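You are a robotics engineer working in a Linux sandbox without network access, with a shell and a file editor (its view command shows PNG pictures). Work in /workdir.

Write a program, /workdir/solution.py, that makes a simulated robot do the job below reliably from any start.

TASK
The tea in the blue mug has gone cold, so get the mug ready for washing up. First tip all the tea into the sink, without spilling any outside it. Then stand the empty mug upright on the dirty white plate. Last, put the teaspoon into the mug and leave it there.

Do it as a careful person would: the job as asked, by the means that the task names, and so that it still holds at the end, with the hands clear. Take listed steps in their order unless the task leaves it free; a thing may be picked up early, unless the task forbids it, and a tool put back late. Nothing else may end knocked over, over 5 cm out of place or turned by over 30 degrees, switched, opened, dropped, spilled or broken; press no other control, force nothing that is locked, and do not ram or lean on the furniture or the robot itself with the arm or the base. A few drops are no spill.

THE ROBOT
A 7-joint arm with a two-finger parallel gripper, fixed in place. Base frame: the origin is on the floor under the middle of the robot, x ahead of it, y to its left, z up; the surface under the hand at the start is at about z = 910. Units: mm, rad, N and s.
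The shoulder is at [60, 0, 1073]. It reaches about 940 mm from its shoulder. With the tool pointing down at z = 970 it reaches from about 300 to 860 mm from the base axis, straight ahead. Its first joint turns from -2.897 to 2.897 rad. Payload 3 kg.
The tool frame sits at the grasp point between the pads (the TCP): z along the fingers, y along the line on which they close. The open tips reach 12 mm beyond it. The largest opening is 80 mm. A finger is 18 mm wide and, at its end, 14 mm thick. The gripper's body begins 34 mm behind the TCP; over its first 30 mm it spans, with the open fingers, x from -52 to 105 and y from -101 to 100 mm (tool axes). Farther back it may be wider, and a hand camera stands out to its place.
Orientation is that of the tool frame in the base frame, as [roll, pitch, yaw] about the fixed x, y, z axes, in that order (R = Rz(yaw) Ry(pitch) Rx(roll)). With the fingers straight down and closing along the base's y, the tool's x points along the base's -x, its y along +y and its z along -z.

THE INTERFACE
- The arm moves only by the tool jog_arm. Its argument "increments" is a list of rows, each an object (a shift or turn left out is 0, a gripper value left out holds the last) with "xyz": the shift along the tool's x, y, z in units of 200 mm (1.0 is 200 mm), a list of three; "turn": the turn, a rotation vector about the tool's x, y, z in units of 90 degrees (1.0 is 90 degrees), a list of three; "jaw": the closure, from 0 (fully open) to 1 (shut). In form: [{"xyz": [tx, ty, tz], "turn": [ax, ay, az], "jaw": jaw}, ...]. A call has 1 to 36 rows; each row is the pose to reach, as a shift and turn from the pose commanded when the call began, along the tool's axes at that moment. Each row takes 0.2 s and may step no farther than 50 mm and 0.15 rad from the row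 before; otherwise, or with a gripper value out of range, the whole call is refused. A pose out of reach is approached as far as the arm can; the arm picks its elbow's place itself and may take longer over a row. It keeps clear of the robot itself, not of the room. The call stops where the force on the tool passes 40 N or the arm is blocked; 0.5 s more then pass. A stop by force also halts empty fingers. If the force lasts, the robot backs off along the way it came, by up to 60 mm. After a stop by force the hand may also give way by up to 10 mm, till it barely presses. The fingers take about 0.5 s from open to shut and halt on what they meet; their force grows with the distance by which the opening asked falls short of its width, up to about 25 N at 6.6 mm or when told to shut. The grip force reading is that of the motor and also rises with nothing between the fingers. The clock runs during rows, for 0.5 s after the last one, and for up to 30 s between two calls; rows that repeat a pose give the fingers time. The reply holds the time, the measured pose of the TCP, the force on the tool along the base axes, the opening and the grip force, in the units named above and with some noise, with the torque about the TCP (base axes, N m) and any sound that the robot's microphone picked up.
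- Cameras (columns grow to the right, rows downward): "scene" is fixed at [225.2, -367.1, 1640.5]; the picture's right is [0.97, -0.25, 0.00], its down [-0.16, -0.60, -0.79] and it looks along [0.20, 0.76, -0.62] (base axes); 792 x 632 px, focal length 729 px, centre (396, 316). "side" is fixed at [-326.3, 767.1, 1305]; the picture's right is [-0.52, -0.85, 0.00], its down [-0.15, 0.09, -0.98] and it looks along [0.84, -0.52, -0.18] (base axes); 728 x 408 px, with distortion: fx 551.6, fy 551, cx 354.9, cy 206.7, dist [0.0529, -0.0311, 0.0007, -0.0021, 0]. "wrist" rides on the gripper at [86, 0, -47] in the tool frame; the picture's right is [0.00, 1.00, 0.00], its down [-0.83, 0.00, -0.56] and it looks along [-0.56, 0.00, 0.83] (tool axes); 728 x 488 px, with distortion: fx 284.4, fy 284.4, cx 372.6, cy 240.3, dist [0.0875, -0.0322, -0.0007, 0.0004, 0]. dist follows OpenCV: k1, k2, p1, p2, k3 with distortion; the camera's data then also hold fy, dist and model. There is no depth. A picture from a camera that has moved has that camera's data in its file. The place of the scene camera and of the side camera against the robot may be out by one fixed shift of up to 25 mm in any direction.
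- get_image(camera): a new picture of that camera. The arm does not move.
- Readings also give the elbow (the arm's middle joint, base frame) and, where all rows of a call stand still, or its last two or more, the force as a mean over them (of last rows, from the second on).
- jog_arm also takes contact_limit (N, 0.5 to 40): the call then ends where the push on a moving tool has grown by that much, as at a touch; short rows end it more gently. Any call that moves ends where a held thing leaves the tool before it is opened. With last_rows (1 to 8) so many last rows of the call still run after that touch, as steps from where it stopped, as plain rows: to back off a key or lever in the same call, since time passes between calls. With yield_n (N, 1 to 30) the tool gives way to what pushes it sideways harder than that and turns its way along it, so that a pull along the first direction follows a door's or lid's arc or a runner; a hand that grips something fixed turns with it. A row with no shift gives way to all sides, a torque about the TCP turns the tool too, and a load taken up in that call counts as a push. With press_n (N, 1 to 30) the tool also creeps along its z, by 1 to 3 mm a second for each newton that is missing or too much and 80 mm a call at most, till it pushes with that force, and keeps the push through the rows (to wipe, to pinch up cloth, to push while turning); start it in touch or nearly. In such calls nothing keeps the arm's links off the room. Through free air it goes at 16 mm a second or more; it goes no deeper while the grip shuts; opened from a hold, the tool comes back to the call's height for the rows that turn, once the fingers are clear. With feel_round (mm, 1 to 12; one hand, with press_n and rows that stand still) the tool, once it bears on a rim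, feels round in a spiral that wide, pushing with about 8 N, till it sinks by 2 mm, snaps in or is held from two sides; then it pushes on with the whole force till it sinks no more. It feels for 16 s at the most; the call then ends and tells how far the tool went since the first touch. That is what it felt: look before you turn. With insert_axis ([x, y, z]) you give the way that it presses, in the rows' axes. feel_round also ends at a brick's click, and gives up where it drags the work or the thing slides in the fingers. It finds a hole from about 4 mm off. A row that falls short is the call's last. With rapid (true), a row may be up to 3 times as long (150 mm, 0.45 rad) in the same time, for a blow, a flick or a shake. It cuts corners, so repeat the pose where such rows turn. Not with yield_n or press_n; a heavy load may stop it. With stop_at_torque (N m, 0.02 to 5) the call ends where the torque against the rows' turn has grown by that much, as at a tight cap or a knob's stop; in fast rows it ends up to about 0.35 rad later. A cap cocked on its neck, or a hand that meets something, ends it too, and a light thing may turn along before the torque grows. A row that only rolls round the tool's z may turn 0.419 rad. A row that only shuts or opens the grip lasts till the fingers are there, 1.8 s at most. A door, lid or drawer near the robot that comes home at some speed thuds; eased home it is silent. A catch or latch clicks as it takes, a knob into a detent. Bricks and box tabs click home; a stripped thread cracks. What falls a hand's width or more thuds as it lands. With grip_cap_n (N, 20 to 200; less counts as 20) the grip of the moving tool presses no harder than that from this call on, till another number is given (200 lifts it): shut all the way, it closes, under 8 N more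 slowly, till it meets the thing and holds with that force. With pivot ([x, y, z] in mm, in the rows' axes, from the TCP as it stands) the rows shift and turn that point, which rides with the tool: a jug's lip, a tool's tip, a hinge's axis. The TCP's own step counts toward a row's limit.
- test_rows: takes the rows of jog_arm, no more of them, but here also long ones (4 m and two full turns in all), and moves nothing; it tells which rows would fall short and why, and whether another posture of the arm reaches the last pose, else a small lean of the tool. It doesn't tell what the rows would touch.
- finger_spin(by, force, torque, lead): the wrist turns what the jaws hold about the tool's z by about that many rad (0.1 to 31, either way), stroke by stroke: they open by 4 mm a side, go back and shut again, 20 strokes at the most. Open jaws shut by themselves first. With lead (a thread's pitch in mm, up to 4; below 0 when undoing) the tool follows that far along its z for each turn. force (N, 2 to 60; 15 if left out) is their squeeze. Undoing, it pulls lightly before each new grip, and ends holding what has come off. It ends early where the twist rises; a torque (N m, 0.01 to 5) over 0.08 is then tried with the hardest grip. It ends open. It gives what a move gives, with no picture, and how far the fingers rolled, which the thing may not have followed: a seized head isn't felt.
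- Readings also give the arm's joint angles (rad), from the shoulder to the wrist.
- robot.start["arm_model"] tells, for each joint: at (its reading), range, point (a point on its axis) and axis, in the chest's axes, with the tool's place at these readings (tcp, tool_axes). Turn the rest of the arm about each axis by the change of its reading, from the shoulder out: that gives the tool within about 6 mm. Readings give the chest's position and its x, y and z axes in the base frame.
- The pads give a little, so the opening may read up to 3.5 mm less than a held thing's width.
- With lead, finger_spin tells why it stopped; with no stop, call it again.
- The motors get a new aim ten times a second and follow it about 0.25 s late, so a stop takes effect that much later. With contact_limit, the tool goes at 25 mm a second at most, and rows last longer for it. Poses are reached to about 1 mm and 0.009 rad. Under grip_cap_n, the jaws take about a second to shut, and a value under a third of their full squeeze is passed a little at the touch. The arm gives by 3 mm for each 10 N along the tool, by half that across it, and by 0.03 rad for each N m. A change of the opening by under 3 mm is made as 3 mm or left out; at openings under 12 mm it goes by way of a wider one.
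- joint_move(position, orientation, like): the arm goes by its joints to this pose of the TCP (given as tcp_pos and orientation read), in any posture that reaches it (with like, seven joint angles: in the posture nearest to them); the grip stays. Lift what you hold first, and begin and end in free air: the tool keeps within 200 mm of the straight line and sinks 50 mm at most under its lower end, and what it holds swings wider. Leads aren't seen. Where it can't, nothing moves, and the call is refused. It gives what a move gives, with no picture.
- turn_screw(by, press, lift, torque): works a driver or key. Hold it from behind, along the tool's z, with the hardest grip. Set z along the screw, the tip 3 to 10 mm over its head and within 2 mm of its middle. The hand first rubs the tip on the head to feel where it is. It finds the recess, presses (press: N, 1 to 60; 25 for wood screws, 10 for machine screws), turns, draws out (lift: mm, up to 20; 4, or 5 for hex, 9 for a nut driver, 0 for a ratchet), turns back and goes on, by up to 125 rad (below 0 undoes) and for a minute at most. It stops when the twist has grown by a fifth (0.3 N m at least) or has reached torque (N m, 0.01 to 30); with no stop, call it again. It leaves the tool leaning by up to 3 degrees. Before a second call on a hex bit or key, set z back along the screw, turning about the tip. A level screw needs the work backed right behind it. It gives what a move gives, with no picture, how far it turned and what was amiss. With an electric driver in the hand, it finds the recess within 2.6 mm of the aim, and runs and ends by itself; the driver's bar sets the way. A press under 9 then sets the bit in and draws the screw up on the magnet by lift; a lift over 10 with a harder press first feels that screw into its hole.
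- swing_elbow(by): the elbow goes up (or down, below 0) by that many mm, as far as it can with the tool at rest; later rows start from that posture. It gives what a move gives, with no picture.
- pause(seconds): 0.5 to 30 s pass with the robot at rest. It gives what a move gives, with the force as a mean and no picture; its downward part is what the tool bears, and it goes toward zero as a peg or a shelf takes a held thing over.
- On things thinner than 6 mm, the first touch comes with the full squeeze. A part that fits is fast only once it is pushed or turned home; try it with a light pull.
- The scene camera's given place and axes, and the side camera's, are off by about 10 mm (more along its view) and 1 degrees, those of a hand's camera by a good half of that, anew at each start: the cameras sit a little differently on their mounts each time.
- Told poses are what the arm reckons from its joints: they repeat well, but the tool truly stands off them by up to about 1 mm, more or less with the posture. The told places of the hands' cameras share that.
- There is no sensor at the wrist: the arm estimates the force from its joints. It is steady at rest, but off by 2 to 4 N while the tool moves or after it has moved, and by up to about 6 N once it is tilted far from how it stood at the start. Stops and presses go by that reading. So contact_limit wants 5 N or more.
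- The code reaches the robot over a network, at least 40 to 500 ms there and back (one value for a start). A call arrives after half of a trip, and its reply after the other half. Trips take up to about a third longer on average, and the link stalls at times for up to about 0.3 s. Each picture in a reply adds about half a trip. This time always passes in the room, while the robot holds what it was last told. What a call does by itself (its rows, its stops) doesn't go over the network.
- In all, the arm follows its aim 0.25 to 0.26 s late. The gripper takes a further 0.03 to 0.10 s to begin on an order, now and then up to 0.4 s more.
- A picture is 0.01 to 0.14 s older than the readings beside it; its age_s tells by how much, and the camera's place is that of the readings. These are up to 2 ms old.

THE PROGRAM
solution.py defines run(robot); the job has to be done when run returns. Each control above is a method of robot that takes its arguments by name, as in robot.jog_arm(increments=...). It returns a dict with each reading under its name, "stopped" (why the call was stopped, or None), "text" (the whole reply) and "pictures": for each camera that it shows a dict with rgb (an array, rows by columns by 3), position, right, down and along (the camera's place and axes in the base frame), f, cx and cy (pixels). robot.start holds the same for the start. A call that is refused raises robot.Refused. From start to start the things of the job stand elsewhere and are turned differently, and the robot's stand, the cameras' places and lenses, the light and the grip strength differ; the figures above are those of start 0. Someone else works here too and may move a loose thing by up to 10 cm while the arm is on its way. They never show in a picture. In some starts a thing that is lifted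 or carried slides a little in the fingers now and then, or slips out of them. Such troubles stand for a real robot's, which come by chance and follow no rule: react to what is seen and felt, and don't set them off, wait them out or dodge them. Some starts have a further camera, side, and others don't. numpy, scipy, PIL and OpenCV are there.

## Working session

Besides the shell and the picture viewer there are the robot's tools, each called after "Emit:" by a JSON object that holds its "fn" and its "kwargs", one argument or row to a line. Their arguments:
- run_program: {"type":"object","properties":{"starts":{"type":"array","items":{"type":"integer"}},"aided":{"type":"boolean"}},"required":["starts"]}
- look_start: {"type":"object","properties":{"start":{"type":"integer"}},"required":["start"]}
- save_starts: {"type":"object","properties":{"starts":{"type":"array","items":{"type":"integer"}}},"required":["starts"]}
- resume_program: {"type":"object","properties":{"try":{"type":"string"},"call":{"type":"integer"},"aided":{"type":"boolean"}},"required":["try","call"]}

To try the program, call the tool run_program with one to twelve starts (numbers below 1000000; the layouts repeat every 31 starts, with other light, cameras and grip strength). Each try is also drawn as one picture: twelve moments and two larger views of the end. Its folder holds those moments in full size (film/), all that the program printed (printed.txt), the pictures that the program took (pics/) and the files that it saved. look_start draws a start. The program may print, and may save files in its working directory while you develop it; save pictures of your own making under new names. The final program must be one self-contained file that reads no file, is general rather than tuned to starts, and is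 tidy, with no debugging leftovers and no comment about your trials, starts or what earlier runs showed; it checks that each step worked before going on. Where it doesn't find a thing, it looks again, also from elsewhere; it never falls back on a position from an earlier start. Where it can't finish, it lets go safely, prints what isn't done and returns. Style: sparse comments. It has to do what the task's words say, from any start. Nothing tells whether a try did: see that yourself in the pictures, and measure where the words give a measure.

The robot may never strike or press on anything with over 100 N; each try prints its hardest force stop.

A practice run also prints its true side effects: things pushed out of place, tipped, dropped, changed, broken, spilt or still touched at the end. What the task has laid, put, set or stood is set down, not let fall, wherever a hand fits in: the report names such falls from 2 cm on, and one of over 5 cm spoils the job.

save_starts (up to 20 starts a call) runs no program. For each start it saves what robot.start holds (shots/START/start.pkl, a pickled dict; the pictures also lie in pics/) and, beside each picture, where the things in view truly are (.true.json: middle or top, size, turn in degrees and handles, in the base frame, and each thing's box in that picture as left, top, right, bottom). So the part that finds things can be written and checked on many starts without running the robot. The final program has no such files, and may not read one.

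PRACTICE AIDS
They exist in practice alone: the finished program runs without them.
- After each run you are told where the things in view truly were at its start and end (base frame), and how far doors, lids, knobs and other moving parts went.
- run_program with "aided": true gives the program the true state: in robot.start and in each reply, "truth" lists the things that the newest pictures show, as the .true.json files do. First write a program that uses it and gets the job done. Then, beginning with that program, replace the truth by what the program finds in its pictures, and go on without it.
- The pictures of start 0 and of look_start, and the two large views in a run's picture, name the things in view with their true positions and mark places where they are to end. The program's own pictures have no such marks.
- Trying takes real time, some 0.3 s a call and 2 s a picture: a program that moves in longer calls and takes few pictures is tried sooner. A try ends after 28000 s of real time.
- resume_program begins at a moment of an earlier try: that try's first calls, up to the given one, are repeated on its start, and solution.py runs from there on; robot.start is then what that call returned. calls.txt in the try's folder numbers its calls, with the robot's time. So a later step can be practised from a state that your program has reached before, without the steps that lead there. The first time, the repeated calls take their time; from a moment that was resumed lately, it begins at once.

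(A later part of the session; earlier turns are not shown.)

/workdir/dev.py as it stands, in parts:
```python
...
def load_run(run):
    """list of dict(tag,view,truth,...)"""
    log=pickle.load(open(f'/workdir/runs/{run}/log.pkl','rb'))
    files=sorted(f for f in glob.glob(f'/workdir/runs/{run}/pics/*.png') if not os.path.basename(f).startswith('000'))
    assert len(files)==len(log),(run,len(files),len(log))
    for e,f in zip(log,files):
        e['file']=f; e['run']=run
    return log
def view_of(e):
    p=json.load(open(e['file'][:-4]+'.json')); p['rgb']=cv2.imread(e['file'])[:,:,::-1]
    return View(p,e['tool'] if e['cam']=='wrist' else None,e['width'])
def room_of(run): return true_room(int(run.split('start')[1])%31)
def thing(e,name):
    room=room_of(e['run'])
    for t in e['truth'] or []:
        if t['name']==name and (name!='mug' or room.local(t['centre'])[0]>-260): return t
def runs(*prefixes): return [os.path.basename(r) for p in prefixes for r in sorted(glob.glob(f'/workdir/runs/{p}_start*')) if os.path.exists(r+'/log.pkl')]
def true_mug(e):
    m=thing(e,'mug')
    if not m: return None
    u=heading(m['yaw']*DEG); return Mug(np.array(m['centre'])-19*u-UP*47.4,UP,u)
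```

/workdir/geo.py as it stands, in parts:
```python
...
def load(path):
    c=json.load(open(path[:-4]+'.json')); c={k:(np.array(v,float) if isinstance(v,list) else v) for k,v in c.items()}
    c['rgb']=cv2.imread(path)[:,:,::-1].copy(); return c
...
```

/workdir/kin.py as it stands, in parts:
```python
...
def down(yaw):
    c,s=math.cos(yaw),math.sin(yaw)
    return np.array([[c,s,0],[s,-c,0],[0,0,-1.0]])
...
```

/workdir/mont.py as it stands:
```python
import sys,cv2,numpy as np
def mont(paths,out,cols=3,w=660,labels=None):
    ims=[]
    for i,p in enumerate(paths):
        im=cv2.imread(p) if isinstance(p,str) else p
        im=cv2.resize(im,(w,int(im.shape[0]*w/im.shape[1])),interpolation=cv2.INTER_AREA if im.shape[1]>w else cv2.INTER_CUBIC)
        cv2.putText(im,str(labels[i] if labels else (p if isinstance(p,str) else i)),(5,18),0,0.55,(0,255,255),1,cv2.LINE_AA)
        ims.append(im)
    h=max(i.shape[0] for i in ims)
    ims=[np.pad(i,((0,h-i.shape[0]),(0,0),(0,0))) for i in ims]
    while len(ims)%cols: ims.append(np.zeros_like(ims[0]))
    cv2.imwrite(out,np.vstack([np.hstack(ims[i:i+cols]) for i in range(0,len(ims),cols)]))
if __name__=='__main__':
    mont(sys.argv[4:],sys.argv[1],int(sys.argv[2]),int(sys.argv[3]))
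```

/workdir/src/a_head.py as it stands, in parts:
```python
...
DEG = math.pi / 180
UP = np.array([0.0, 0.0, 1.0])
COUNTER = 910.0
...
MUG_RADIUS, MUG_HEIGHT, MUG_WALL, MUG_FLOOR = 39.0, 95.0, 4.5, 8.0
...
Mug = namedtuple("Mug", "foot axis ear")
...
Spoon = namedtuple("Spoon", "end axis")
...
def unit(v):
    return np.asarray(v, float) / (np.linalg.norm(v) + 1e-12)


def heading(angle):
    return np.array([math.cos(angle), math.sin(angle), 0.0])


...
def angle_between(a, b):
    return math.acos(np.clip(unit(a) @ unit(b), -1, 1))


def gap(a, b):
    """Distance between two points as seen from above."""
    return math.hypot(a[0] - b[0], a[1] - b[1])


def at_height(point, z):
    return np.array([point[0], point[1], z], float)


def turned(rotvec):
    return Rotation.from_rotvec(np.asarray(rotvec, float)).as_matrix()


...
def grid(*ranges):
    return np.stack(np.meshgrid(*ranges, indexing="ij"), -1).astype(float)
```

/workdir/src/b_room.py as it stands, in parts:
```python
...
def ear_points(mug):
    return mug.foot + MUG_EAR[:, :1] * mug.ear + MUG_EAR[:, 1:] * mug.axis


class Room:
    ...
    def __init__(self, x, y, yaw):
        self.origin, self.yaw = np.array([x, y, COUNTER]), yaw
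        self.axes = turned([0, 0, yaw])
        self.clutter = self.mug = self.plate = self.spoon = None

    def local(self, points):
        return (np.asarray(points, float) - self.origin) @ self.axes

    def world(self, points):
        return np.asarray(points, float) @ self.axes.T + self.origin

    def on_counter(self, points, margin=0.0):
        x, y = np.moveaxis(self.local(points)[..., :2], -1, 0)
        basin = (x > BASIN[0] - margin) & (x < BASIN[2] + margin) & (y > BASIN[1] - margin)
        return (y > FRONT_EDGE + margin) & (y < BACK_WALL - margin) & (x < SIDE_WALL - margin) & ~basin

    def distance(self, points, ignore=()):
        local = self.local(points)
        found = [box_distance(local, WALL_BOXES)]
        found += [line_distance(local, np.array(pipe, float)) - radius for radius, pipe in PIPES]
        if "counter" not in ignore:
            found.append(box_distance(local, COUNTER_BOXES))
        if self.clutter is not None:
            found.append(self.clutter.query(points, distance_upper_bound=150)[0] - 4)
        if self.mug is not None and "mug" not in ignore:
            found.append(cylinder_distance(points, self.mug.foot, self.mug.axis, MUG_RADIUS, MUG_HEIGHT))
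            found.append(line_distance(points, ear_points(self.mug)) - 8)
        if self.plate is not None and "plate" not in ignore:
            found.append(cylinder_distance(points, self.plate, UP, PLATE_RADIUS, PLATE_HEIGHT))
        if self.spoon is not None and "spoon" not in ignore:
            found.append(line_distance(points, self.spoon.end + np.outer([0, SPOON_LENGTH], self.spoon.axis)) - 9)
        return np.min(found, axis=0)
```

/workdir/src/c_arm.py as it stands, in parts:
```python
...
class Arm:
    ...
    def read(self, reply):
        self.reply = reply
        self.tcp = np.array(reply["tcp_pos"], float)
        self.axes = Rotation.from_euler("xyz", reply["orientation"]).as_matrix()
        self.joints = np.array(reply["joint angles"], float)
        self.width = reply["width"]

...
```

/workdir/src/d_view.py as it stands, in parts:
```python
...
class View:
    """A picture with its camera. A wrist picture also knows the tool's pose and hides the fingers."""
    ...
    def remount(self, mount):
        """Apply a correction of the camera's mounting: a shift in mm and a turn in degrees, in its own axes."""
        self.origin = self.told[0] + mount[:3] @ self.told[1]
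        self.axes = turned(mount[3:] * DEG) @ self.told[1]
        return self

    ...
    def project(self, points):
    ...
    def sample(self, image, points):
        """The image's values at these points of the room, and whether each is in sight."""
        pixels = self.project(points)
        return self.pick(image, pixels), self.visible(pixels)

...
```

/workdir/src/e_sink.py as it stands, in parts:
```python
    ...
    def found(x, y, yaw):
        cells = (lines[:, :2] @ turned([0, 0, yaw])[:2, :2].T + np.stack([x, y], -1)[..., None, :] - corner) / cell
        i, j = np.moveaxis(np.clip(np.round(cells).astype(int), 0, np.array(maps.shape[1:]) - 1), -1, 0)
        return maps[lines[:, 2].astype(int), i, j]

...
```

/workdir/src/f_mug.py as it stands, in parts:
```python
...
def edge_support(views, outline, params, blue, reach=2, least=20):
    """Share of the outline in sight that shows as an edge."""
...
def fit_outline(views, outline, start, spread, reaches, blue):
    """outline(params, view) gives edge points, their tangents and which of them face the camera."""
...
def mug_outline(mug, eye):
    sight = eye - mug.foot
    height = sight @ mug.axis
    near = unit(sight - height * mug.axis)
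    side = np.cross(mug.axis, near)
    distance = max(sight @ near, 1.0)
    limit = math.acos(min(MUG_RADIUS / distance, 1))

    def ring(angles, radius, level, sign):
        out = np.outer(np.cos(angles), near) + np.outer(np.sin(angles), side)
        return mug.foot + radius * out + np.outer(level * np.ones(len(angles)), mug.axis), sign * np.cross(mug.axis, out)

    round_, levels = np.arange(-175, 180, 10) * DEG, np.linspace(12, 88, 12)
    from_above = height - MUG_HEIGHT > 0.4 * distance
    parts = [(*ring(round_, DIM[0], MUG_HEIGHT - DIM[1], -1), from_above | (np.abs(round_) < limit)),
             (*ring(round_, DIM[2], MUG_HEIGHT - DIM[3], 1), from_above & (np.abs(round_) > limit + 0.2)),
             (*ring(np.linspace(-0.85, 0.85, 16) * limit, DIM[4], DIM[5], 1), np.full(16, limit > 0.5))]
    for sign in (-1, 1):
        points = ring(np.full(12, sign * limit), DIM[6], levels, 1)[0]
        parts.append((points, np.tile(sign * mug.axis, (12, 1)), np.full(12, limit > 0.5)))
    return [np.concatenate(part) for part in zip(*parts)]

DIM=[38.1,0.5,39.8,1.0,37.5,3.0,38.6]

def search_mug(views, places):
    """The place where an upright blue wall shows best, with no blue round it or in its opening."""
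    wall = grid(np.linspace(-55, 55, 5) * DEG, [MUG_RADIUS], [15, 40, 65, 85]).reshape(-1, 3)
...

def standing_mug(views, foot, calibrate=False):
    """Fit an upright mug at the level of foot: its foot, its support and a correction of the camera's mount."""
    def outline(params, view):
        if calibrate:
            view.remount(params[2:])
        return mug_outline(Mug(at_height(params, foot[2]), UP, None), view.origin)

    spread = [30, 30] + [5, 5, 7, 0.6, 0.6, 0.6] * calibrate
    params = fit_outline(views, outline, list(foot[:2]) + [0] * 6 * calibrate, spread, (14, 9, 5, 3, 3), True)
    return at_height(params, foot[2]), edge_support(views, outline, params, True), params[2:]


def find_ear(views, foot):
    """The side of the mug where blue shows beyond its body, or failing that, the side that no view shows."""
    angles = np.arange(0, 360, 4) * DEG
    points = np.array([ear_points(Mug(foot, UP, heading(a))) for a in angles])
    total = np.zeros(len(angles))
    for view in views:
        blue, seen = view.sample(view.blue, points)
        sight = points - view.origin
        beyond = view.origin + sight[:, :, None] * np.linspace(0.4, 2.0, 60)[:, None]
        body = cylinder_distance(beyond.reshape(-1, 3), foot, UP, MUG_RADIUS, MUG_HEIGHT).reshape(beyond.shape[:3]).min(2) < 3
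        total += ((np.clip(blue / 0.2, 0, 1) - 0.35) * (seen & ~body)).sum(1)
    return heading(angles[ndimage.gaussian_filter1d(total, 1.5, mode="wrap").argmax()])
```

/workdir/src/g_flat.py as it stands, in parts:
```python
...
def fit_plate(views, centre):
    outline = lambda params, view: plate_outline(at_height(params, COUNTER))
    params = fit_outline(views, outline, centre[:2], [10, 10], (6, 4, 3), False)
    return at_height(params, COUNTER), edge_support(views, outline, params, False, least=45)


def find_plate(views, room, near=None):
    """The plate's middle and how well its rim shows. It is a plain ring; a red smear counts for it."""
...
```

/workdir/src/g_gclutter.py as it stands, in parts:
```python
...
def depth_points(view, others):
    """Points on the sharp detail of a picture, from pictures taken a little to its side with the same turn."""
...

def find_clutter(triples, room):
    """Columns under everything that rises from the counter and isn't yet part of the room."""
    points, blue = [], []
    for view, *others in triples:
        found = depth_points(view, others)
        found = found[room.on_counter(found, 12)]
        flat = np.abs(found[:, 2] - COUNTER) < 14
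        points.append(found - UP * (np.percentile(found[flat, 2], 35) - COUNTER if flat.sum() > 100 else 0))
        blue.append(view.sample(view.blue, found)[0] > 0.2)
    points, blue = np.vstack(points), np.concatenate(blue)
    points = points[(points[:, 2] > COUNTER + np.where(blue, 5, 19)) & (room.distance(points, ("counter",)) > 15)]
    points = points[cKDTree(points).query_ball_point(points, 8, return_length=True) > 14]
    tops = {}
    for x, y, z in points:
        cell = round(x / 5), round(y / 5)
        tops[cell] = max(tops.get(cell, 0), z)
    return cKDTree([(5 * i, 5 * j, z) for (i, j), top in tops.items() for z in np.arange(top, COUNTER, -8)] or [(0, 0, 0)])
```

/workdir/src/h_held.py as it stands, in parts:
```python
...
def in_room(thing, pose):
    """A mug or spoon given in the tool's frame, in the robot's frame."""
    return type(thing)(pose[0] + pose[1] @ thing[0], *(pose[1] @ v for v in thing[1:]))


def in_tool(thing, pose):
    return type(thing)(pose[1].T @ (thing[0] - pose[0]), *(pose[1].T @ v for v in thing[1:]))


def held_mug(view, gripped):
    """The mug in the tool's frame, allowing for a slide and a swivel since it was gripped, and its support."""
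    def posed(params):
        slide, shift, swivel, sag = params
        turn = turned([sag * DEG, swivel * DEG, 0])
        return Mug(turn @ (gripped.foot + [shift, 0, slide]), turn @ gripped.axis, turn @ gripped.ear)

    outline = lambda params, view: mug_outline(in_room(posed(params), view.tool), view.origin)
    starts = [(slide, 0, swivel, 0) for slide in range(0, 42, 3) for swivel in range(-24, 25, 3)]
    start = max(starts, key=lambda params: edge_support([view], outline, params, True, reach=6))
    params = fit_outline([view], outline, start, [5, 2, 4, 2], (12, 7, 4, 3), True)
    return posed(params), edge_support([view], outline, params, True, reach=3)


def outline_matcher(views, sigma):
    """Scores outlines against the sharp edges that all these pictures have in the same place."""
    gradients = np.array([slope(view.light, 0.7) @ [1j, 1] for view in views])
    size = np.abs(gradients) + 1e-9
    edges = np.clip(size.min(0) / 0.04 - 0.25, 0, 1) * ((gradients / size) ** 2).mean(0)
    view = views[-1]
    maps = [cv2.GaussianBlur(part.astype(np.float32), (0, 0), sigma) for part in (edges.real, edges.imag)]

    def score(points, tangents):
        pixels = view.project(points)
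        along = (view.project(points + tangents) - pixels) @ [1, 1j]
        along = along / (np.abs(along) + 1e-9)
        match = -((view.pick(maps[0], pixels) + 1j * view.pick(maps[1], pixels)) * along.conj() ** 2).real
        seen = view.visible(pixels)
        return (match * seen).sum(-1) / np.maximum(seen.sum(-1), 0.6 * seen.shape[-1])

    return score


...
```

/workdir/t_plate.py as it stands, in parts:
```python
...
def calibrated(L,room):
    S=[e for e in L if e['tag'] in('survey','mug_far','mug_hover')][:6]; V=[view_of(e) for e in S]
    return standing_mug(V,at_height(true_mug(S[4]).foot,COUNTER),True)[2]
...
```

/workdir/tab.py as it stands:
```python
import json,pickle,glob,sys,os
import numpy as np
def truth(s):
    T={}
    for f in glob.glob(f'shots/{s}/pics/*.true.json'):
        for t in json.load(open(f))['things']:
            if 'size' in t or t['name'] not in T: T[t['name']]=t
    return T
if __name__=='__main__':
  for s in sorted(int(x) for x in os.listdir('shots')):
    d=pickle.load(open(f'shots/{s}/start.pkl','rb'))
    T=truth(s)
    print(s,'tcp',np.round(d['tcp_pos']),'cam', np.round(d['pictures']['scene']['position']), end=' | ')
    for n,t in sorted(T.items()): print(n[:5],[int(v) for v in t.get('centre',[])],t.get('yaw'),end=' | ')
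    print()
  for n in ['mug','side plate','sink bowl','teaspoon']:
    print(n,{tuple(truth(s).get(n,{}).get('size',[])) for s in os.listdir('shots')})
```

View /workdir/v/a1.png

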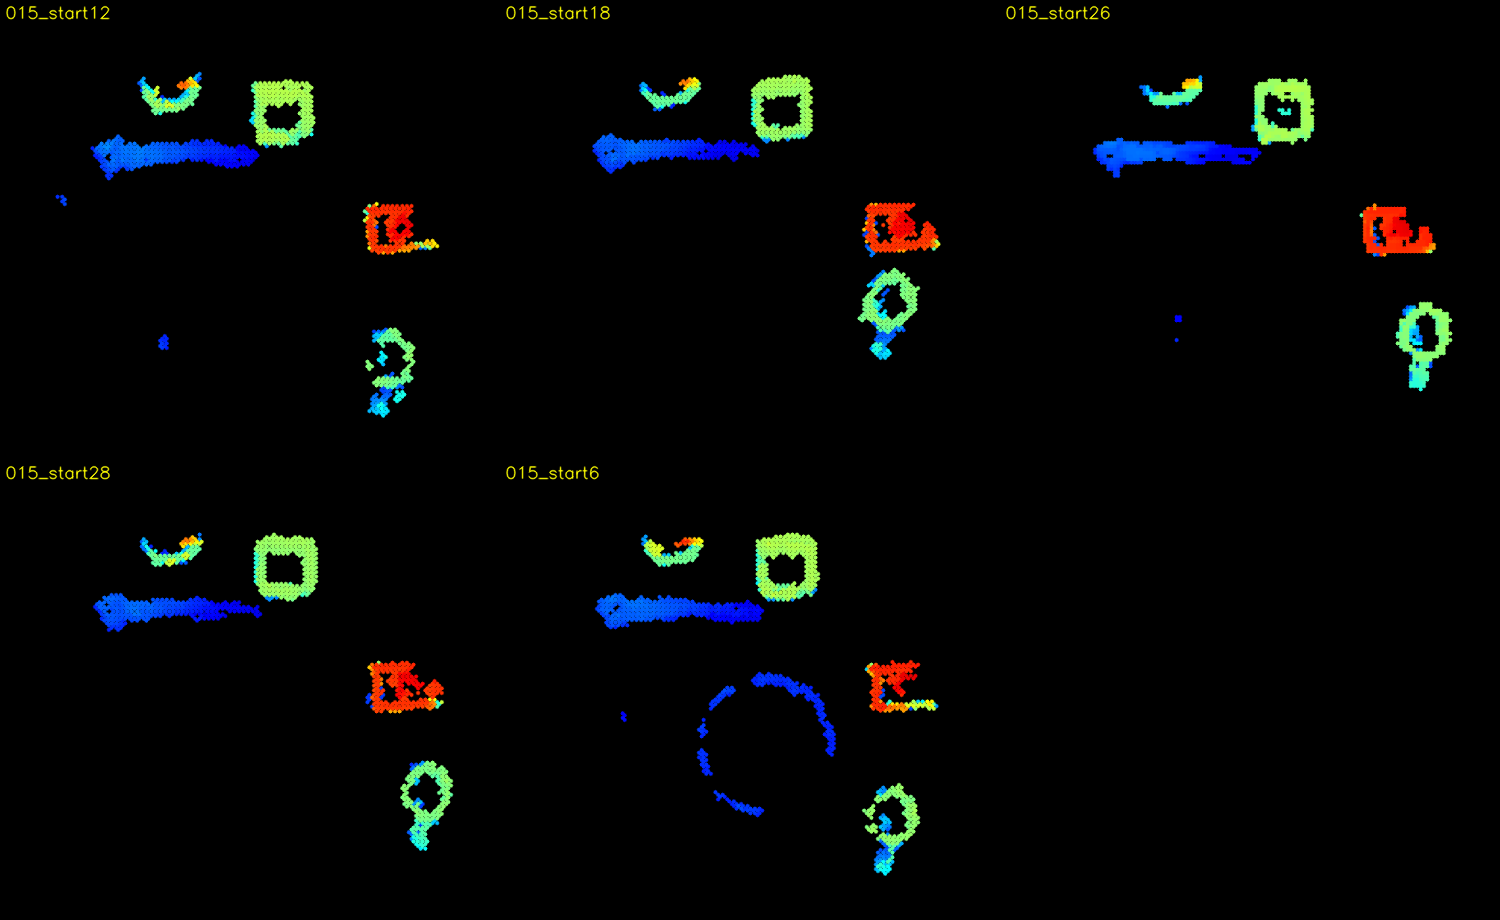

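```bash
cd /workdir && cat > /tmp/q.py <<'E'
import sys; sys.path.insert(0,'/workdir')
from dev import *
for run in runs('015'):
    L=load_run(run); room=room_of(run); V=[view_of(e) for e in L[:9]]
    S=[v for v,e in zip(V,L) if e['tag']=='survey']
    tp=[thing(e,'side plate') for e in L if thing(e,'side plate')][0]['centre']
    for name,SS in (('survey',S),('all',V)):
        [v.remount(np.zeros(6)) for v in V]
        foot,sup,mount=standing_mug(SS,true_mug(L[3]).foot,True); [v.remount(mount) for v in V]
        p,s=find_plate(SS,room)
        P=depth_points(V[3],V[4:6]); P=P[room.on_counter(P,12)]; z=P[:,2]-910
        print(run,name,mount,round(sup,2),foot-true_mug(L[3]).foot,'plate',(p-tp)[:2],round(s,2),'at truth',fit_plate(SS,np.array(tp)+0.)[1].round(2),[fit_plate([v],np.array(tp)+0.)[1].round(2) for v in S],'bias',np.percentile(z[abs(z)<14],35).round(1))
E
python /tmp/q.py
```

```text
015_start12 survey [-2.5 -2.8  6.9 -0.2  0.1 -0.1] 0.77 [-0.8  1.   0. ] plate [-0.9  1.6] 0.75 at truth 0.75 [np.float32(0.67), np.float32(0.67), np.float32(0.75), np.float32(0.72)] bias 0.6
015_start12 all [-2.3 -2.8  7.5 -0.4  0.2 -0. ] 0.81 [-1.2  0.8  0. ] plate [-1.9  0.5] 0.76 at truth 0.76 [np.float32(0.67), np.float32(0.67), np.float32(0.75), np.float32(0.74)] bias -0.3
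015_start18 survey [-2.6  2.   2.4  0.1  0.2 -0.1] 0.78 [-0.7  0.6  0. ] plate [-2.   1.7] 0.86 at truth 0.86 [np.float32(0.58), np.float32(0.75), np.float32(0.92), np.float32(0.86)] bias -1.5
015_start18 all [-3.   2.5  2.2 -0.   0.2 -0.2] 0.81 [-0.9  0.1  0. ] plate [-1.9  1. ] 0.87 at truth 0.87 [np.float32(0.58), np.float32(0.75), np.float32(0.92), np.float32(0.86)] bias -1.4
015_start26 survey [-0.9  1.6 -6.   0.3 -0.2  0.3] 0.68 [-0.9 -2.2  0. ] plate [-1.   0.4] 0.86 at truth 0.86 [np.float32(0.0), np.float32(0.85), np.float32(0.9), np.float32(0.81)] bias -0.8
015_start26 all [-2.2  2.4 -6.3  0.2 -0.4  0.2] 0.71 [-1.  -2.3  0. ] plate [-1.3  0.6] 0.87 at truth 0.87 [np.float32(0.0), np.float32(0.85), np.float32(0.89), np.float32(0.81)] bias -0.9
015_start28 survey [-1.  -0.5  7.9 -0.3  0.1  0.1] 0.79 [ 1.7 -1.5  0. ] plate [1.  0.6] 0.88 at truth 0.88 [np.float32(0.64), np.float32(0.88), np.float32(0.84), np.float32(0.88)] bias -2.2
015_start28 all [-0.3 -1.   8.  -0.2  0.2  0.2] 0.79 [ 1.7 -1.6  0. ] plate [1.2 0.2] 0.89 at truth 0.89 [np.float32(0.64), np.float32(0.88), np.float32(0.83), np.float32(0.89)] bias -2.4
015_start6 survey [ 1.1 -0.7  2.  -0.2 -0.2  0.1] 0.54 [-1.7 -4.2  0. ] plate [ 285.1 -177.7] 0.81 at truth 0.62 [np.float32(0.42), np.float32(0.52), np.float32(0.67), np.float32(0.63)] bias 7.7
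015_start6 all [ 4.8 -8.   8.2 -0.5 -0.   0.1] 0.86 [-0.2 -0.5  0. ] plate [0.4 0.7] 0.85 at truth 0.85 [np.float32(0.0), np.float32(0.69), np.float32(0.86), np.float32(0.86)] bias -2.0
```

```bash
cd /workdir && python - <<'E'
s=open('src/g_gclutter.py').read()
i=s.index('def find_clutter')
s=s[:i]+'''def raised_points(view, others, room):
    """The points that stand out from the counter; blue ones count from lower down."""
    points = depth_points(view, others)
    points = points[room.on_counter(points, 12)]
    blue = view.sample(view.blue, points)[0] > 0.2
    flat = np.abs(points[:, 2] - COUNTER) < 14
    points[:, 2] -= np.percentile(points[flat, 2], 35) - COUNTER if flat.sum() > 100 else 0
    return points[points[:, 2] > COUNTER + np.where(blue, 5, 19)]


def find_clutter(points, room):
    """Groups the raised points that the room doesn't explain into things, each filled down to the counter."""
    points = points[room.distance(points, ("counter", "clutter")) > 15]
    points = points[cKDTree(points).query_ball_point(points, 8, return_length=True) > 14]
    corner = room.origin[:2] - 1500
    tops = np.zeros((600, 600))
    np.maximum.at(tops, tuple(np.clip(np.round((points[:, :2] - corner) / 5).astype(int), 0, 599).T), points[:, 2])
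    labels, count = ndimage.label(ndimage.binary_dilation(tops > 0))
    groups = [np.argwhere((labels == k + 1) & (tops > 0)) for k in range(count)]
    return [np.array([(*(corner + 5 * cell), z) for cell in cells for z in np.arange(tops[tuple(cell)], COUNTER, -8)])
            for cells in groups if len(cells) >= 20]
'''
open('src/g_gclutter.py','w').write(s)

s=open('src/b_room.py').read()
s=s.replace('''        self.clutter = self.mug = self.plate = self.spoon = None
''','''        self.mug = self.plate = self.spoon = None
        self.set_clutter([])

    def set_clutter(self, things):
        self.clutter = things
        self.clutter_tree = cKDTree(np.vstack(things)) if things else None
''')
s=s.replace('''        if self.clutter is not None:
            found.append(self.clutter.query(points, distance_upper_bound=150)[0] - 4)''','''        if self.clutter and "clutter" not in ignore:
            found.append(self.clutter_tree.query(points, distance_upper_bound=150)[0] - 2)''')
open('src/b_room.py','w').write(s)

s=open('src/f_mug.py').read()
s=s.replace('''(*ring(round_, DIM[0], MUG_HEIGHT - DIM[1], -1)''','''(*ring(round_, MUG_RADIUS - 0.9, MUG_HEIGHT - 0.5, -1)''')
s=s.replace('''(*ring(round_, DIM[2], MUG_HEIGHT - DIM[3], 1)''','''(*ring(round_, MUG_RADIUS + 0.8, MUG_HEIGHT - 1, 1)''')
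s=s.replace('''limit, DIM[4], DIM[5], 1)''','''limit, MUG_RADIUS - 1.5, 3, 1)''').replace("DIM[6]","MUG_RADIUS - 0.4")
s=s.replace('''
DIM=[38.1,0.5,39.8,1.0,37.5,3.0,38.6]

''','''

''')
i=s.index('def standing_mug'); j=s.index('def find_ear')
s=s[:i]+'''def standing_mug(views, foot):
    """Fit an upright mug at the level of foot: its foot and its support."""
    outline = lambda params, view: mug_outline(Mug(at_height(params, foot[2]), UP, None), view.origin)
    params = fit_outline(views, outline, foot[:2], [30, 30], (14, 9, 5, 3, 3), True)
    return at_height(params, foot[2]), edge_support(views, outline, params, True)


def fit_mount(views, foot, mounts):
    """Fit the mug together with the wrist camera's mounting, from these first guesses: foot, mount and support."""
    def outline(params, view):
        return mug_outline(Mug(at_height(params, foot[2]), UP, None), view.remount(params[2:]).origin)

    fits = [fit_outline(views, outline, [*foot[:2], *mount], [30, 30, 6, 6, 7, 0.6, 0.6, 0.6], (14, 9, 5, 3, 3), True)
            for mount in mounts]
    supports = [edge_support(views, outline, params, True) for params in fits]
    best = fits[np.argmax(supports)]
    return at_height(best, foot[2]), best[2:], max(supports)


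'''+s[j:]
open('src/f_mug.py','w').write(s)
E
cat t_plate.py | head -12; cat > /tmp/q.py <<'E'
import sys; sys.path.insert(0,'/workdir')
from dev import *
for run in runs('015','014'):
    L=load_run(run); room=room_of(run); V=[view_of(e) for e in L[:9] if e['tag'] in('turn','survey','stereo')]
    tf=true_mug(L[2]).foot
    places=room.world(grid(np.arange(220,880,8),np.arange(-300,290,8),[0]).reshape(-1,3))
    f0,sc=search_mug(V,places); out=[]
    t0=time.time()
    for m in [np.zeros(6)]+[np.r_[x,y,z,0,0,0] for x,y,z in ((6,6,6),(6,-6,-6),(-6,6,-6),(-6,-6,6))]:
        foot,mount,sup=fit_mount(V,f0,[m]); out.append(f'{sup:.2f} {gap(foot,tf):.1f}')
    print(run,'%.2f'%sc,out,mount,'%.1f'%(time.time()-t0))
E
python /tmp/q.py
```

```text
from dev import *
def calibrated(L,room):
    S=[e for e in L if e['tag'] in('survey','mug_far','mug_hover')][:6]; V=[view_of(e) for e in S]
    return standing_mug(V,at_height(true_mug(S[4]).foot,COUNTER),True)[2]
if __name__=='__main__':
  for run in runs('009','014'):
    L=load_run(run); room=room_of(run); mount=calibrated(L,room); out=[]
    for tags in (['survey'],['plate_side'],['plate_over'],['plate_down'],['mug_left'],['mug_inside']):
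        S=[e for e in L if e['tag'] in tags]
        if not S: continue
        V=[view_of(e).remount(mount) for e in S]
        for e,v in zip(S,V):
015_start12 0.73 ['0.81 1.4', '0.81 1.2', '0.81 1.5', '0.81 1.4', '0.81 1.5'] [-2.6 -3.   7.  -0.3  0.2 -0.1] 3.6
015_start18 0.69 ['0.81 0.9', '0.81 0.8', '0.81 1.0', '0.81 0.8', '0.81 1.0'] [-3.3  2.4  1.9  0.   0.2 -0.2] 3.5
015_start26 0.86 ['0.71 2.5', '0.71 2.5', '0.71 2.3', '0.71 2.6', '0.71 2.6'] [-3.2  1.6 -6.5  0.3 -0.5  0.1] 3.4
015_start28 0.69 ['0.79 2.3', '0.79 2.3', '0.79 2.3', '0.79 2.3', '0.79 2.3'] [-0.6 -1.1  7.5 -0.2  0.1  0.2] 3.4
015_start6 0.70 ['0.84 2.7', '0.66 19.6', '0.85 2.0', '0.87 1.3', '0.86 1.2'] [  3.7 -10.6   6.6  -0.2  -0.2   0. ] 2.9
014_start10 0.74 ['0.77 1.2', '0.77 1.2', '0.77 1.3', '0.77 1.2', '0.77 1.6'] [-0.7 -3.   5.9  0.  -0.1 -0.7] 1.7
014_start11 0.64 ['0.84 0.5', '0.84 0.4', '0.84 0.5', '0.84 0.5', '0.84 0.6'] [-6.8  0.5  8.8 -0.4  0.  -0.5] 1.7
014_start12 0.66 ['0.80 1.1', '0.80 1.1', '0.80 1.5', '0.80 1.1', '0.80 1.3'] [-2.4 -2.4  6.7 -0.4  0.3 -0. ] 1.7
014_start14 0.75 ['0.77 3.0', '0.77 3.2', '0.77 3.1', '0.77 3.0', '0.77 2.8'] [-3.8 -1.3  7.2 -0.1 -0.1 -0. ] 1.7
014_start15 0.80 ['0.83 1.8', '0.83 1.9', '0.83 1.9', '0.83 1.8', '0.83 1.9'] [-0.3  1.9 -1.3  0.2  0.4 -0.2] 1.7
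014_start7 0.64 ['0.83 0.7', '0.83 0.6', '0.83 0.8', '0.83 0.7', '0.83 0.8'] [ 1.7 -0.5 -0.   0.1  0.1 -0.2] 1.8
014_start8 0.71 ['0.87 2.7', '0.87 2.3', '0.87 2.7', '0.87 2.4', '0.87 2.6'] [ 3.9 -0.2  6.5  0.1  0.1  0.1] 1.6
014_start9 0.68 ['0.88 2.2', '0.88 2.4', '0.88 1.9', '0.88 2.3', '0.87 2.1'] [-3.7  2.  -1.4  0.4  0.2  0.5] 1.7
```

```bash
cd /workdir && python - <<'E'
s=open('t_plate.py').read()
s=s.replace("return standing_mug(V,at_height(true_mug(S[4]).foot,COUNTER),True)[2]","return fit_mount(V,at_height(true_mug(S[4]).foot,COUNTER),[np.zeros(6)])[1]")
open('t_plate.py','w').write(s)
s=open('src/h_held.py').read()
i=s.index('def held_mug'); j=s.index('def outline_matcher')
s=s[:i]+'''def held_mug(view, gripped):
    """The mug in the tool's frame, allowing for a slide and a swivel since it was gripped, and its support."""
    def posed(params):
        slide, shift, swivel, sag = params
        turn = turned([sag * DEG, swivel * DEG, 0])
        return Mug(turn @ (gripped.foot + [shift, 0, slide]), turn @ gripped.axis, turn @ gripped.ear)

    def outline(params, view):
        mug = in_room(posed(params), view.tool)
        points, tangents, facing = mug_outline(mug, view.origin)
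        ear = ear_points(mug) - view.origin
        sight = points - view.origin
        beside = np.linalg.norm(np.cross(sight[:, None], ear), axis=2) / np.linalg.norm(sight, axis=1)[:, None]
        return points, tangents, facing & (beside.min(1) > 11)

    def likely(params):
        prior = 0.75 + 0.25 * math.exp(-(params[0] / 10) ** 2 - (params[2] / 8) ** 2)
        return prior * edge_support([view], outline, params, True, reach=6)

    start = max(((slide, 0, swivel, 0) for slide in range(-6, 42, 3) for swivel in range(-24, 25, 3)), key=likely)
    params = fit_outline([view], outline, start, [3, 1.5, 2, 1.5], (12, 7, 4, 3), True)
    return posed(params), edge_support([view], outline, params, True, reach=3)


'''+s[j:]
s+='''

def shows_tea(view, mug):
    """Whether the mug's floor looks redder than its inner wall."""
    ring = np.array([heading(a) for a in np.arange(0, 360, 10) * DEG])
    floor = mug.foot + UP * MUG_FLOOR + np.vstack([8 * ring, 18 * ring])
    wall = mug.foot + UP * (MUG_HEIGHT - 12) + (MUG_RADIUS - MUG_WALL) * ring
    warm = [np.median(view.sample(view.red - view.blue, points)[0]) for points in (floor, wall)]
    return warm[0] - warm[1]


def leaning_spoon(view, mug):
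    """The best match for a spoon that stands in the mug with its handle over the rim, and its score."""
    score, best = outline_matcher([view], 1.2), (None, -math.inf)
    for angle, skew, rise in itertools.product(np.arange(0, 360, 3) * DEG, np.arange(-24, 25, 6) * DEG, (56, 64, 72)):
        rim = mug.foot + UP * MUG_HEIGHT + (MUG_RADIUS - MUG_WALL - 1) * heading(angle)
        out = heading(angle + skew) * math.cos(rise * DEG) + UP * math.sin(rise * DEG)
        along = np.linspace(-30, 36, 23)
        across = np.outer(3.7 + 0.018 * along, unit(np.cross(out, rim - view.origin)))
        sides = [score(rim + np.outer(along, out) + sign * across, np.tile(out, (23, 1))) for sign in (-1, 1)]
        if min(sides) > best[1]:
            best = Spoon(rim + 40 * out, -out), min(sides)
    return best
'''
open('src/h_held.py','w').write(s)
E
cat > t_held.py <<'E'
from dev import *
from t_plate import calibrated
for run in runs('009','014'):
    L=load_run(run); room=room_of(run); mount=calibrated(L,room); out=[]
    sh=[e for e in L if e['tag']=='mug_shut'][0]; g=in_tool(true_mug(sh),sh['tool']); g=g._replace(foot=np.array([0,-36.5,sh['tool'][0][2]-910]))
    for e in L:
        if e['tag'] in('mug_at','mug_shut','mug_lift','pour70','poured','mug_back','plate_over'):
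            t0=time.time(); m,sup=held_mug(view_of(e).remount(mount),g); t1=time.time()
            out.append(f"{m.foot[2]-g.foot[2]:.0f} {m.axis[0]/DEG:.0f} {m.axis[1]/DEG:.0f} {sup:.2f}")
    print(run,' | '.join(out),'%.1f'%(t1-t0)); out=[]
    if run=='009_start4':
        for f in sorted(glob.glob('runs/012_start4/pics/*.png'))[1:]:
            p=json.load(open(f[:-4]+'.json')); p['rgb']=cv2.imread(f)[:,:,::-1]
            A=np.array([p['right'],p['down'],p['along']]); C=np.array([[0,1,0],[-.829,0,-.559],[-.559,0,.829]]); R=Rotation.from_matrix(A.T@C).as_matrix()
            v=View(p,(np.array(p['position'])-R@[86,0,-47],R),6).remount(mount)
            m,sup=held_mug(v,g._replace(foot=np.array([0,-36.5,67.5]))); out.append(f"{m.foot[2]-67.5:.0f} {m.axis[0]/DEG:.0f} {sup:.2f}")
        print('   slide',' | '.join(out)); out=[]
    for e in L:
        if e['tag'] in('mug_far','mug_inside','final','ins_away','ins_top','ins_back'):
            m=true_mug(e) 
            if m is None: continue
            v=view_of(e).remount(mount); f,sup=standing_mug([v],m.foot+[3,3,0]); t0=time.time()
            out.append(f"{e['tag']} {gap(f,m.foot):.0f} {sup:.2f}"+(f" tea {shows_tea(v,m):.2f}" if e['tag'] in('mug_far','mug_inside') else '')+(f" sp {leaning_spoon(v,m)[1]:.2f}" if e['tag'] in('mug_inside','final','ins_away') else ''))
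    print('     ',' | '.join(out))
E
python t_held.py
```

```text
009_start2 0 -1 -2 0.89 | 0 -0 -2 0.99 | 2 -0 -2 0.98 | 0 -1 -2 1.00 | 1 -0 -2 0.94 | 2 -1 -2 1.00 | 2 -1 -2 1.00 0.4
      mug_far 1 0.76 tea 0.39 | mug_inside 1 0.95 tea 0.07 sp 0.01 | ins_back 1 0.79 | ins_top 1 0.62 | ins_away 1 0.71 sp 0.72 | final 1 0.76 sp 0.51
009_start4 0 -1 -2 0.92 | 0 -1 -2 0.97 | 1 -1 -2 0.95 0.4
   slide 11 -2 0.88 | 1 -1 0.96 | 1 -1 0.96 | 3 -0 0.94 | 3 -1 0.93 | 3 -1 0.92 | 4 -2 0.93 | 10 -5 0.80 | 24 -1 0.97 | 5 -1 0.70 | 7 -0 0.62 | 7 -0 0.66 | -1 -1 0.66 | 6 -1 0.62
      mug_far 2 0.82 tea 0.37
009_start5 -4 1 1 0.93 | -1 0 -1 0.97 | -1 -0 -2 0.97 | -2 -1 -1 0.99 | -3 0 -1 1.00 | -1 0 -1 0.98 | -1 0 -2 0.96 0.4
      mug_far 1 0.78 tea 0.37 | mug_inside 2 0.99 tea -0.00 sp -0.07 | ins_back 2 0.73 | ins_top 2 0.77 | ins_away 2 0.72 sp 0.28 | final 2 0.85 sp 0.63
009_start6 -0 -0 -1 1.00 | 1 -0 -2 1.00 | 1 -0 -3 0.99 | -1 -0 -2 1.00 | -1 0 -2 0.95 | 0 -0 -2 0.95 | 0 -0 -3 0.97 0.4
      mug_far 1 0.84 tea 0.11 | mug_inside 3 0.97 tea 0.06 sp -0.03
014_start10 2 -1 -2 0.93 | 3 -1 -2 0.80 | 3 -1 -3 0.81 | 3 -1 -2 0.86 | 1 0 -3 0.79 | 4 -0 -2 0.80 | 3 -0 -1 0.77 0.4
      mug_far 2 0.73 tea 0.17 | mug_inside 2 1.00 tea 0.13 sp -0.02 | ins_back 0 0.67 | ins_top 0 0.64 | ins_away 0 0.74 sp 0.73 | final 0 0.84 sp 0.56
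014_start11 -2 1 -0 0.94 | 1 1 -1 0.85 | 1 1 -1 0.90 | 2 1 -2 0.85 | 1 2 -2 0.81 | 4 1 -1 0.83 | 3 0 -2 0.72 0.4
      mug_far 1 0.83 tea 0.23 | mug_inside 2 0.99 tea 0.05 sp -0.03 | ins_back 2 0.97
014_start12 0 0 -1 0.95 | 1 1 -2 0.96 | 2 1 -2 0.92 | 1 1 -1 0.92 | 1 2 -2 0.89 | 1 1 -2 0.92 | 1 1 -2 0.95 0.4
      mug_far 1 0.80 tea 0.06 | mug_inside 1 0.97 tea 0.04 sp -0.08
014_start14 -3 1 1 0.98 | -1 -1 1 0.87 | 0 -1 0 0.84 | -2 -2 1 0.85 | -0 -0 1 1.00 | -0 -0 1 0.90 | 0 2 0 0.96 0.4
      mug_far 3 0.76 tea 0.03 | mug_inside 3 0.97 tea 0.09 sp -0.04 | ins_back 2 0.57 | ins_top 2 0.39 | ins_away 2 0.95 sp 0.43 | final 3 0.80 sp 0.65
014_start15 3 -1 0 0.93 | 0 -0 -0 0.94 | 0 -0 -1 0.92 | -2 0 -1 1.00 | -2 -0 -1 0.86 | 0 -1 -1 0.93 | 0 -1 -1 0.88 0.4
      mug_far 2 0.74 tea 0.10 | mug_inside 1 0.99 tea 0.15 sp -0.08 | ins_back 1 0.69 | ins_top 1 0.65 | ins_away 1 0.72 sp 0.65 | final 1 0.76 sp 0.78
014_start7 -1 0 0 0.95 | -0 -0 -1 1.00 | 2 -1 -1 0.99 | 1 -1 -2 1.00 | 0 0 -2 0.98 | 2 -1 -2 0.96 | 2 -1 -2 0.90 0.4
      mug_far 0 0.89 tea 0.25 | mug_inside 0 0.98 tea 0.07 sp -0.04 | ins_back 0 0.48 | ins_top 1 0.11 | ins_away 3 0.94 sp 0.33 | final 0 0.81 sp 0.57
014_start8 1 -1 -1 0.99 | 6 2 -2 0.89 | 6 1 -2 0.86 | 4 -0 -3 0.83 | 6 3 -2 0.85 | 5 2 -3 0.95 | 3 -0 -2 0.78 0.4
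      mug_far 3 0.85 tea 0.01 | mug_inside 3 1.00 tea 0.09 sp 0.00
014_start9 -1 -0 -1 0.90 | 1 -1 -3 0.90 | 2 -1 -4 0.90 | 0 -1 -3 1.00 | -1 -0 -3 0.92 | 1 -1 -3 0.92 | 2 -2 -3 1.00 0.4
      mug_far 3 0.89 tea 0.26 | mug_inside 2 0.99 tea 0.06 sp 0.07 | ins_back 1 0.40 | ins_top 2 0.28 | ins_away 5 0.91 sp 0.22
```

```bash
cd /workdir && cat > /tmp/q.py <<'E'
import sys; sys.path.insert(0,'/workdir')
from dev import *
from t_plate import calibrated
ims=[];lb=[]
for run in runs('009','014'):
    L=load_run(run); room=room_of(run); mount=calibrated(L,room)
    for e in L:
        if e['tag']=='mug_far' :
            v=view_of(e).remount(mount); c=v.project(true_mug(e).foot+UP*70).astype(int)
            im=np.clip(v.rgb[:,:,::-1]*1.6,0,255).astype(np.uint8); ims.append(cv2.getRectSubPix(im,(220,220),tuple(map(float,c)))); lb.append(run[4:])
for run in runs('009','014'):
    L=load_run(run); room=room_of(run); mount=calibrated(L,room)
    for e in L:
        if e['tag']=='final':
            v=view_of(e).remount(mount); m=true_mug(e); c=v.project(m.foot+UP*70).astype(int); sp,sc=leaning_spoon(v,m)
            im=np.clip(v.rgb[:,:,::-1]*1.6,0,255).astype(np.uint8)
            for p in v.project(sp.end+np.outer(np.arange(0,75,8),sp.axis)): cv2.circle(im,tuple(p.round().astype(int)),1,(0,255,0),-1)
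            ims.append(cv2.getRectSubPix(im,(280,280),tuple(map(float,c)))); lb.append(run[4:]+' %.2f'%sc)
mont(ims,'v/a1.png',6,300,lb)
E
python /tmp/q.py
```

```text
(no output)
```

View /workdir/v/a1.png

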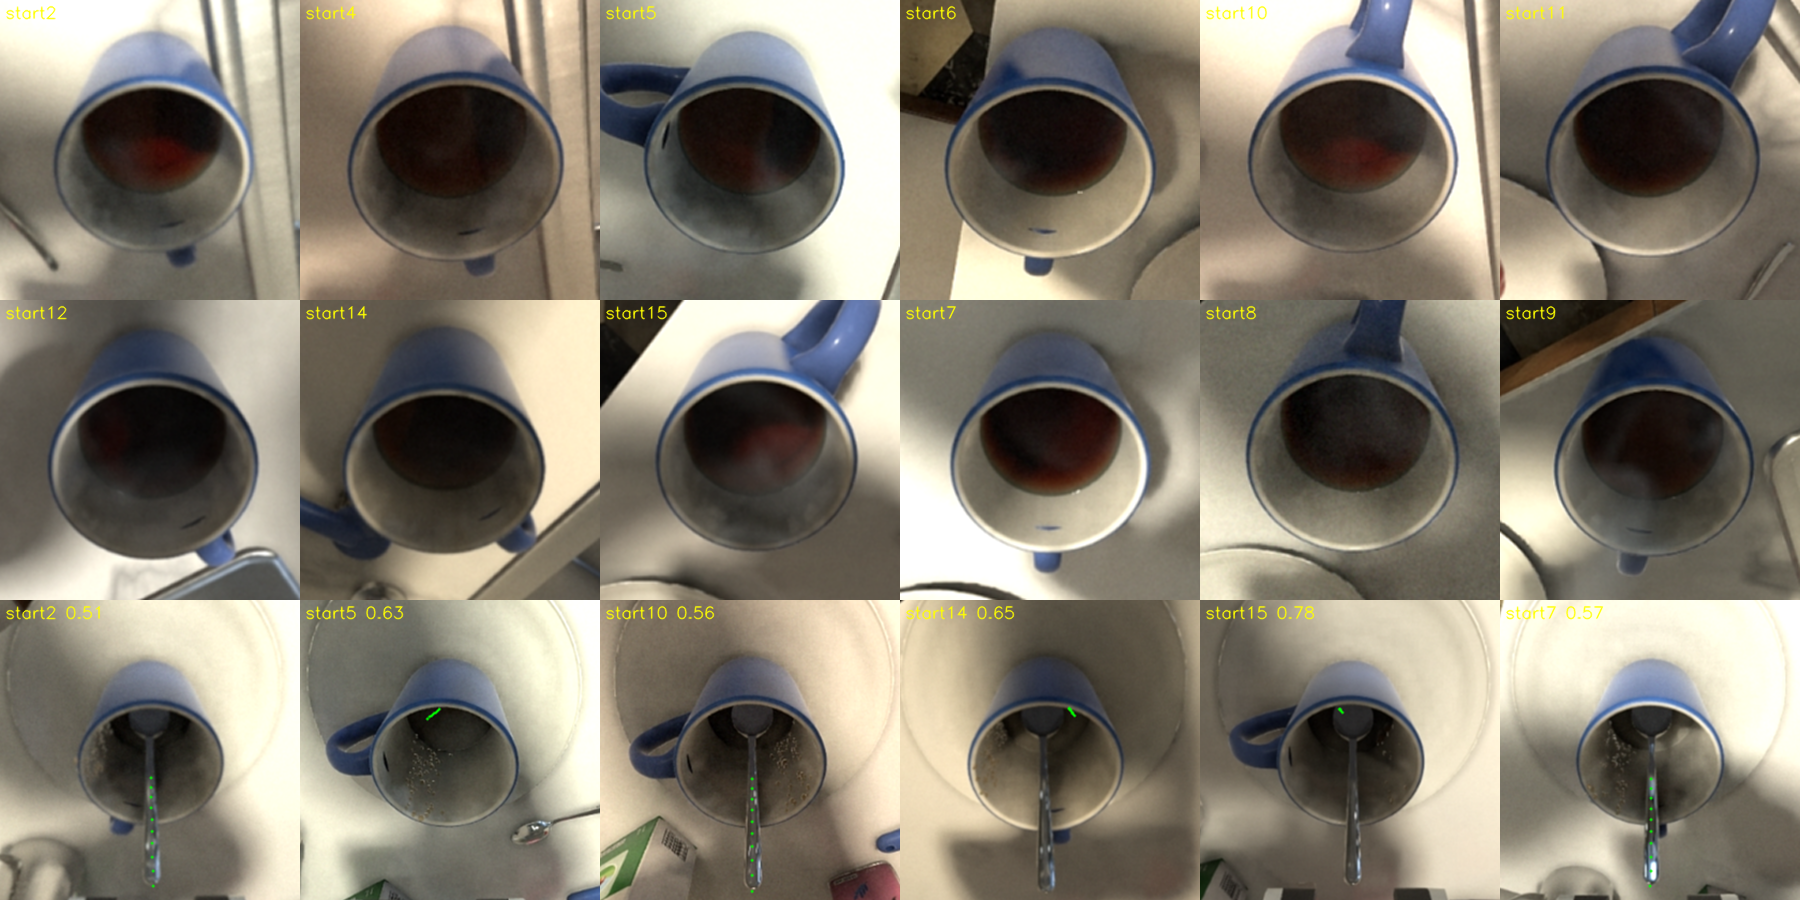

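```bash
cd /workdir && python - <<'E'
s=open('src/h_held.py').read()
s=s.replace('''        along = np.linspace(-30, 36, 23)
''','''        if angle_between(out, view.origin - rim) < 28 * DEG:
            continue
        along = np.linspace(-30, 36, 23)
''')
s=s.replace("warm = [np.median(view.sample(view.red - view.blue, points)[0]) for points in (floor, wall)]","warm = [np.percentile(view.sample(view.red, points)[0], 75) for points in (floor, wall)]")
open('src/h_held.py','w').write(s)
E
cat > /tmp/q.py <<'E'
import sys; sys.path.insert(0,'/workdir')
from dev import *
from t_plate import calibrated
ims=[];lb=[]
for run in runs('009','014'):
    L=load_run(run); room=room_of(run); mount=calibrated(L,room); out=[]
    for e in L:
        if e['tag'] in('mug_far','mug_inside','final','ins_away') and true_mug(e):
            v=view_of(e).remount(mount); m=true_mug(e)
            out.append(e['tag']+(f" tea {shows_tea(v,m):.2f}" if e['tag'] in('mug_far','mug_inside') else '')+(f" sp {leaning_spoon(v,m)[1]:.2f}" if e['tag']!='mug_far' else ''))
    print(run,' | '.join(out))
    if run=='009_start4':
        sh=[e for e in L if e['tag']=='mug_shut'][0]; g=in_tool(true_mug(sh),sh['tool'])
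        for f in sorted(glob.glob('runs/012_start4/pics/*.png'))[6:12]:
            p=json.load(open(f[:-4]+'.json')); p['rgb']=cv2.imread(f)[:,:,::-1]
            A=np.array([p['right'],p['down'],p['along']]); C=np.array([[0,1,0],[-.829,0,-.559],[-.559,0,.829]]); R=Rotation.from_matrix(A.T@C).as_matrix()
            v=View(p,(np.array(p['position'])-R@[86,0,-47],R),6).remount(mount)
            m,sup=held_mug(v,g._replace(foot=np.array([0,-36.5,67.5])))
            im=np.clip(v.rgb[:,:,::-1]*1.6,0,255).astype(np.uint8)
            for mm,col in ((m,(0,255,0)),(g._replace(foot=np.array([0,-36.5,97.5])),(0,0,255))):
                P,_,fa=mug_outline(in_room(mm,v.tool),v.origin)
                for q in v.project(P[fa]): cv2.circle(im,tuple(q.round().astype(int)),2,col,-1)
            ims.append(im); lb.append('%.0f %.2f'%(m.foot[2]-67.5,sup))
mont(ims,'v/a1.png',3,600,lb)
E
python /tmp/q.py
```

```text
009_start2 mug_far tea 0.17 | mug_inside tea 0.02 sp 0.01 | ins_away sp 0.72 | final sp 0.51
009_start4 mug_far tea 0.14
009_start5 mug_far tea 0.15 | mug_inside tea -0.01 sp -0.07 | ins_away sp 0.22 | final sp 0.08
009_start6 mug_far tea 0.08 | mug_inside tea 0.01 sp -0.03
014_start10 mug_far tea 0.08 | mug_inside tea 0.04 sp -0.02 | ins_away sp 0.73 | final sp 0.56
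014_start11 mug_far tea 0.13 | mug_inside tea 0.01 sp -0.03
014_start12 mug_far tea 0.04 | mug_inside tea 0.01 sp -0.08
014_start14 mug_far tea 0.03 | mug_inside tea 0.02 sp -0.04 | ins_away sp 0.43 | final sp 0.52
014_start15 mug_far tea 0.07 | mug_inside tea 0.04 sp -0.08 | ins_away sp 0.65 | final sp 0.57
014_start7 mug_far tea 0.15 | mug_inside tea 0.02 sp -0.04 | ins_away sp 0.33 | final sp 0.57
014_start8 mug_far tea 0.02 | mug_inside tea 0.02 sp 0.00
014_start9 mug_far tea 0.12 | mug_inside tea 0.01 sp 0.07 | ins_away sp 0.22
```

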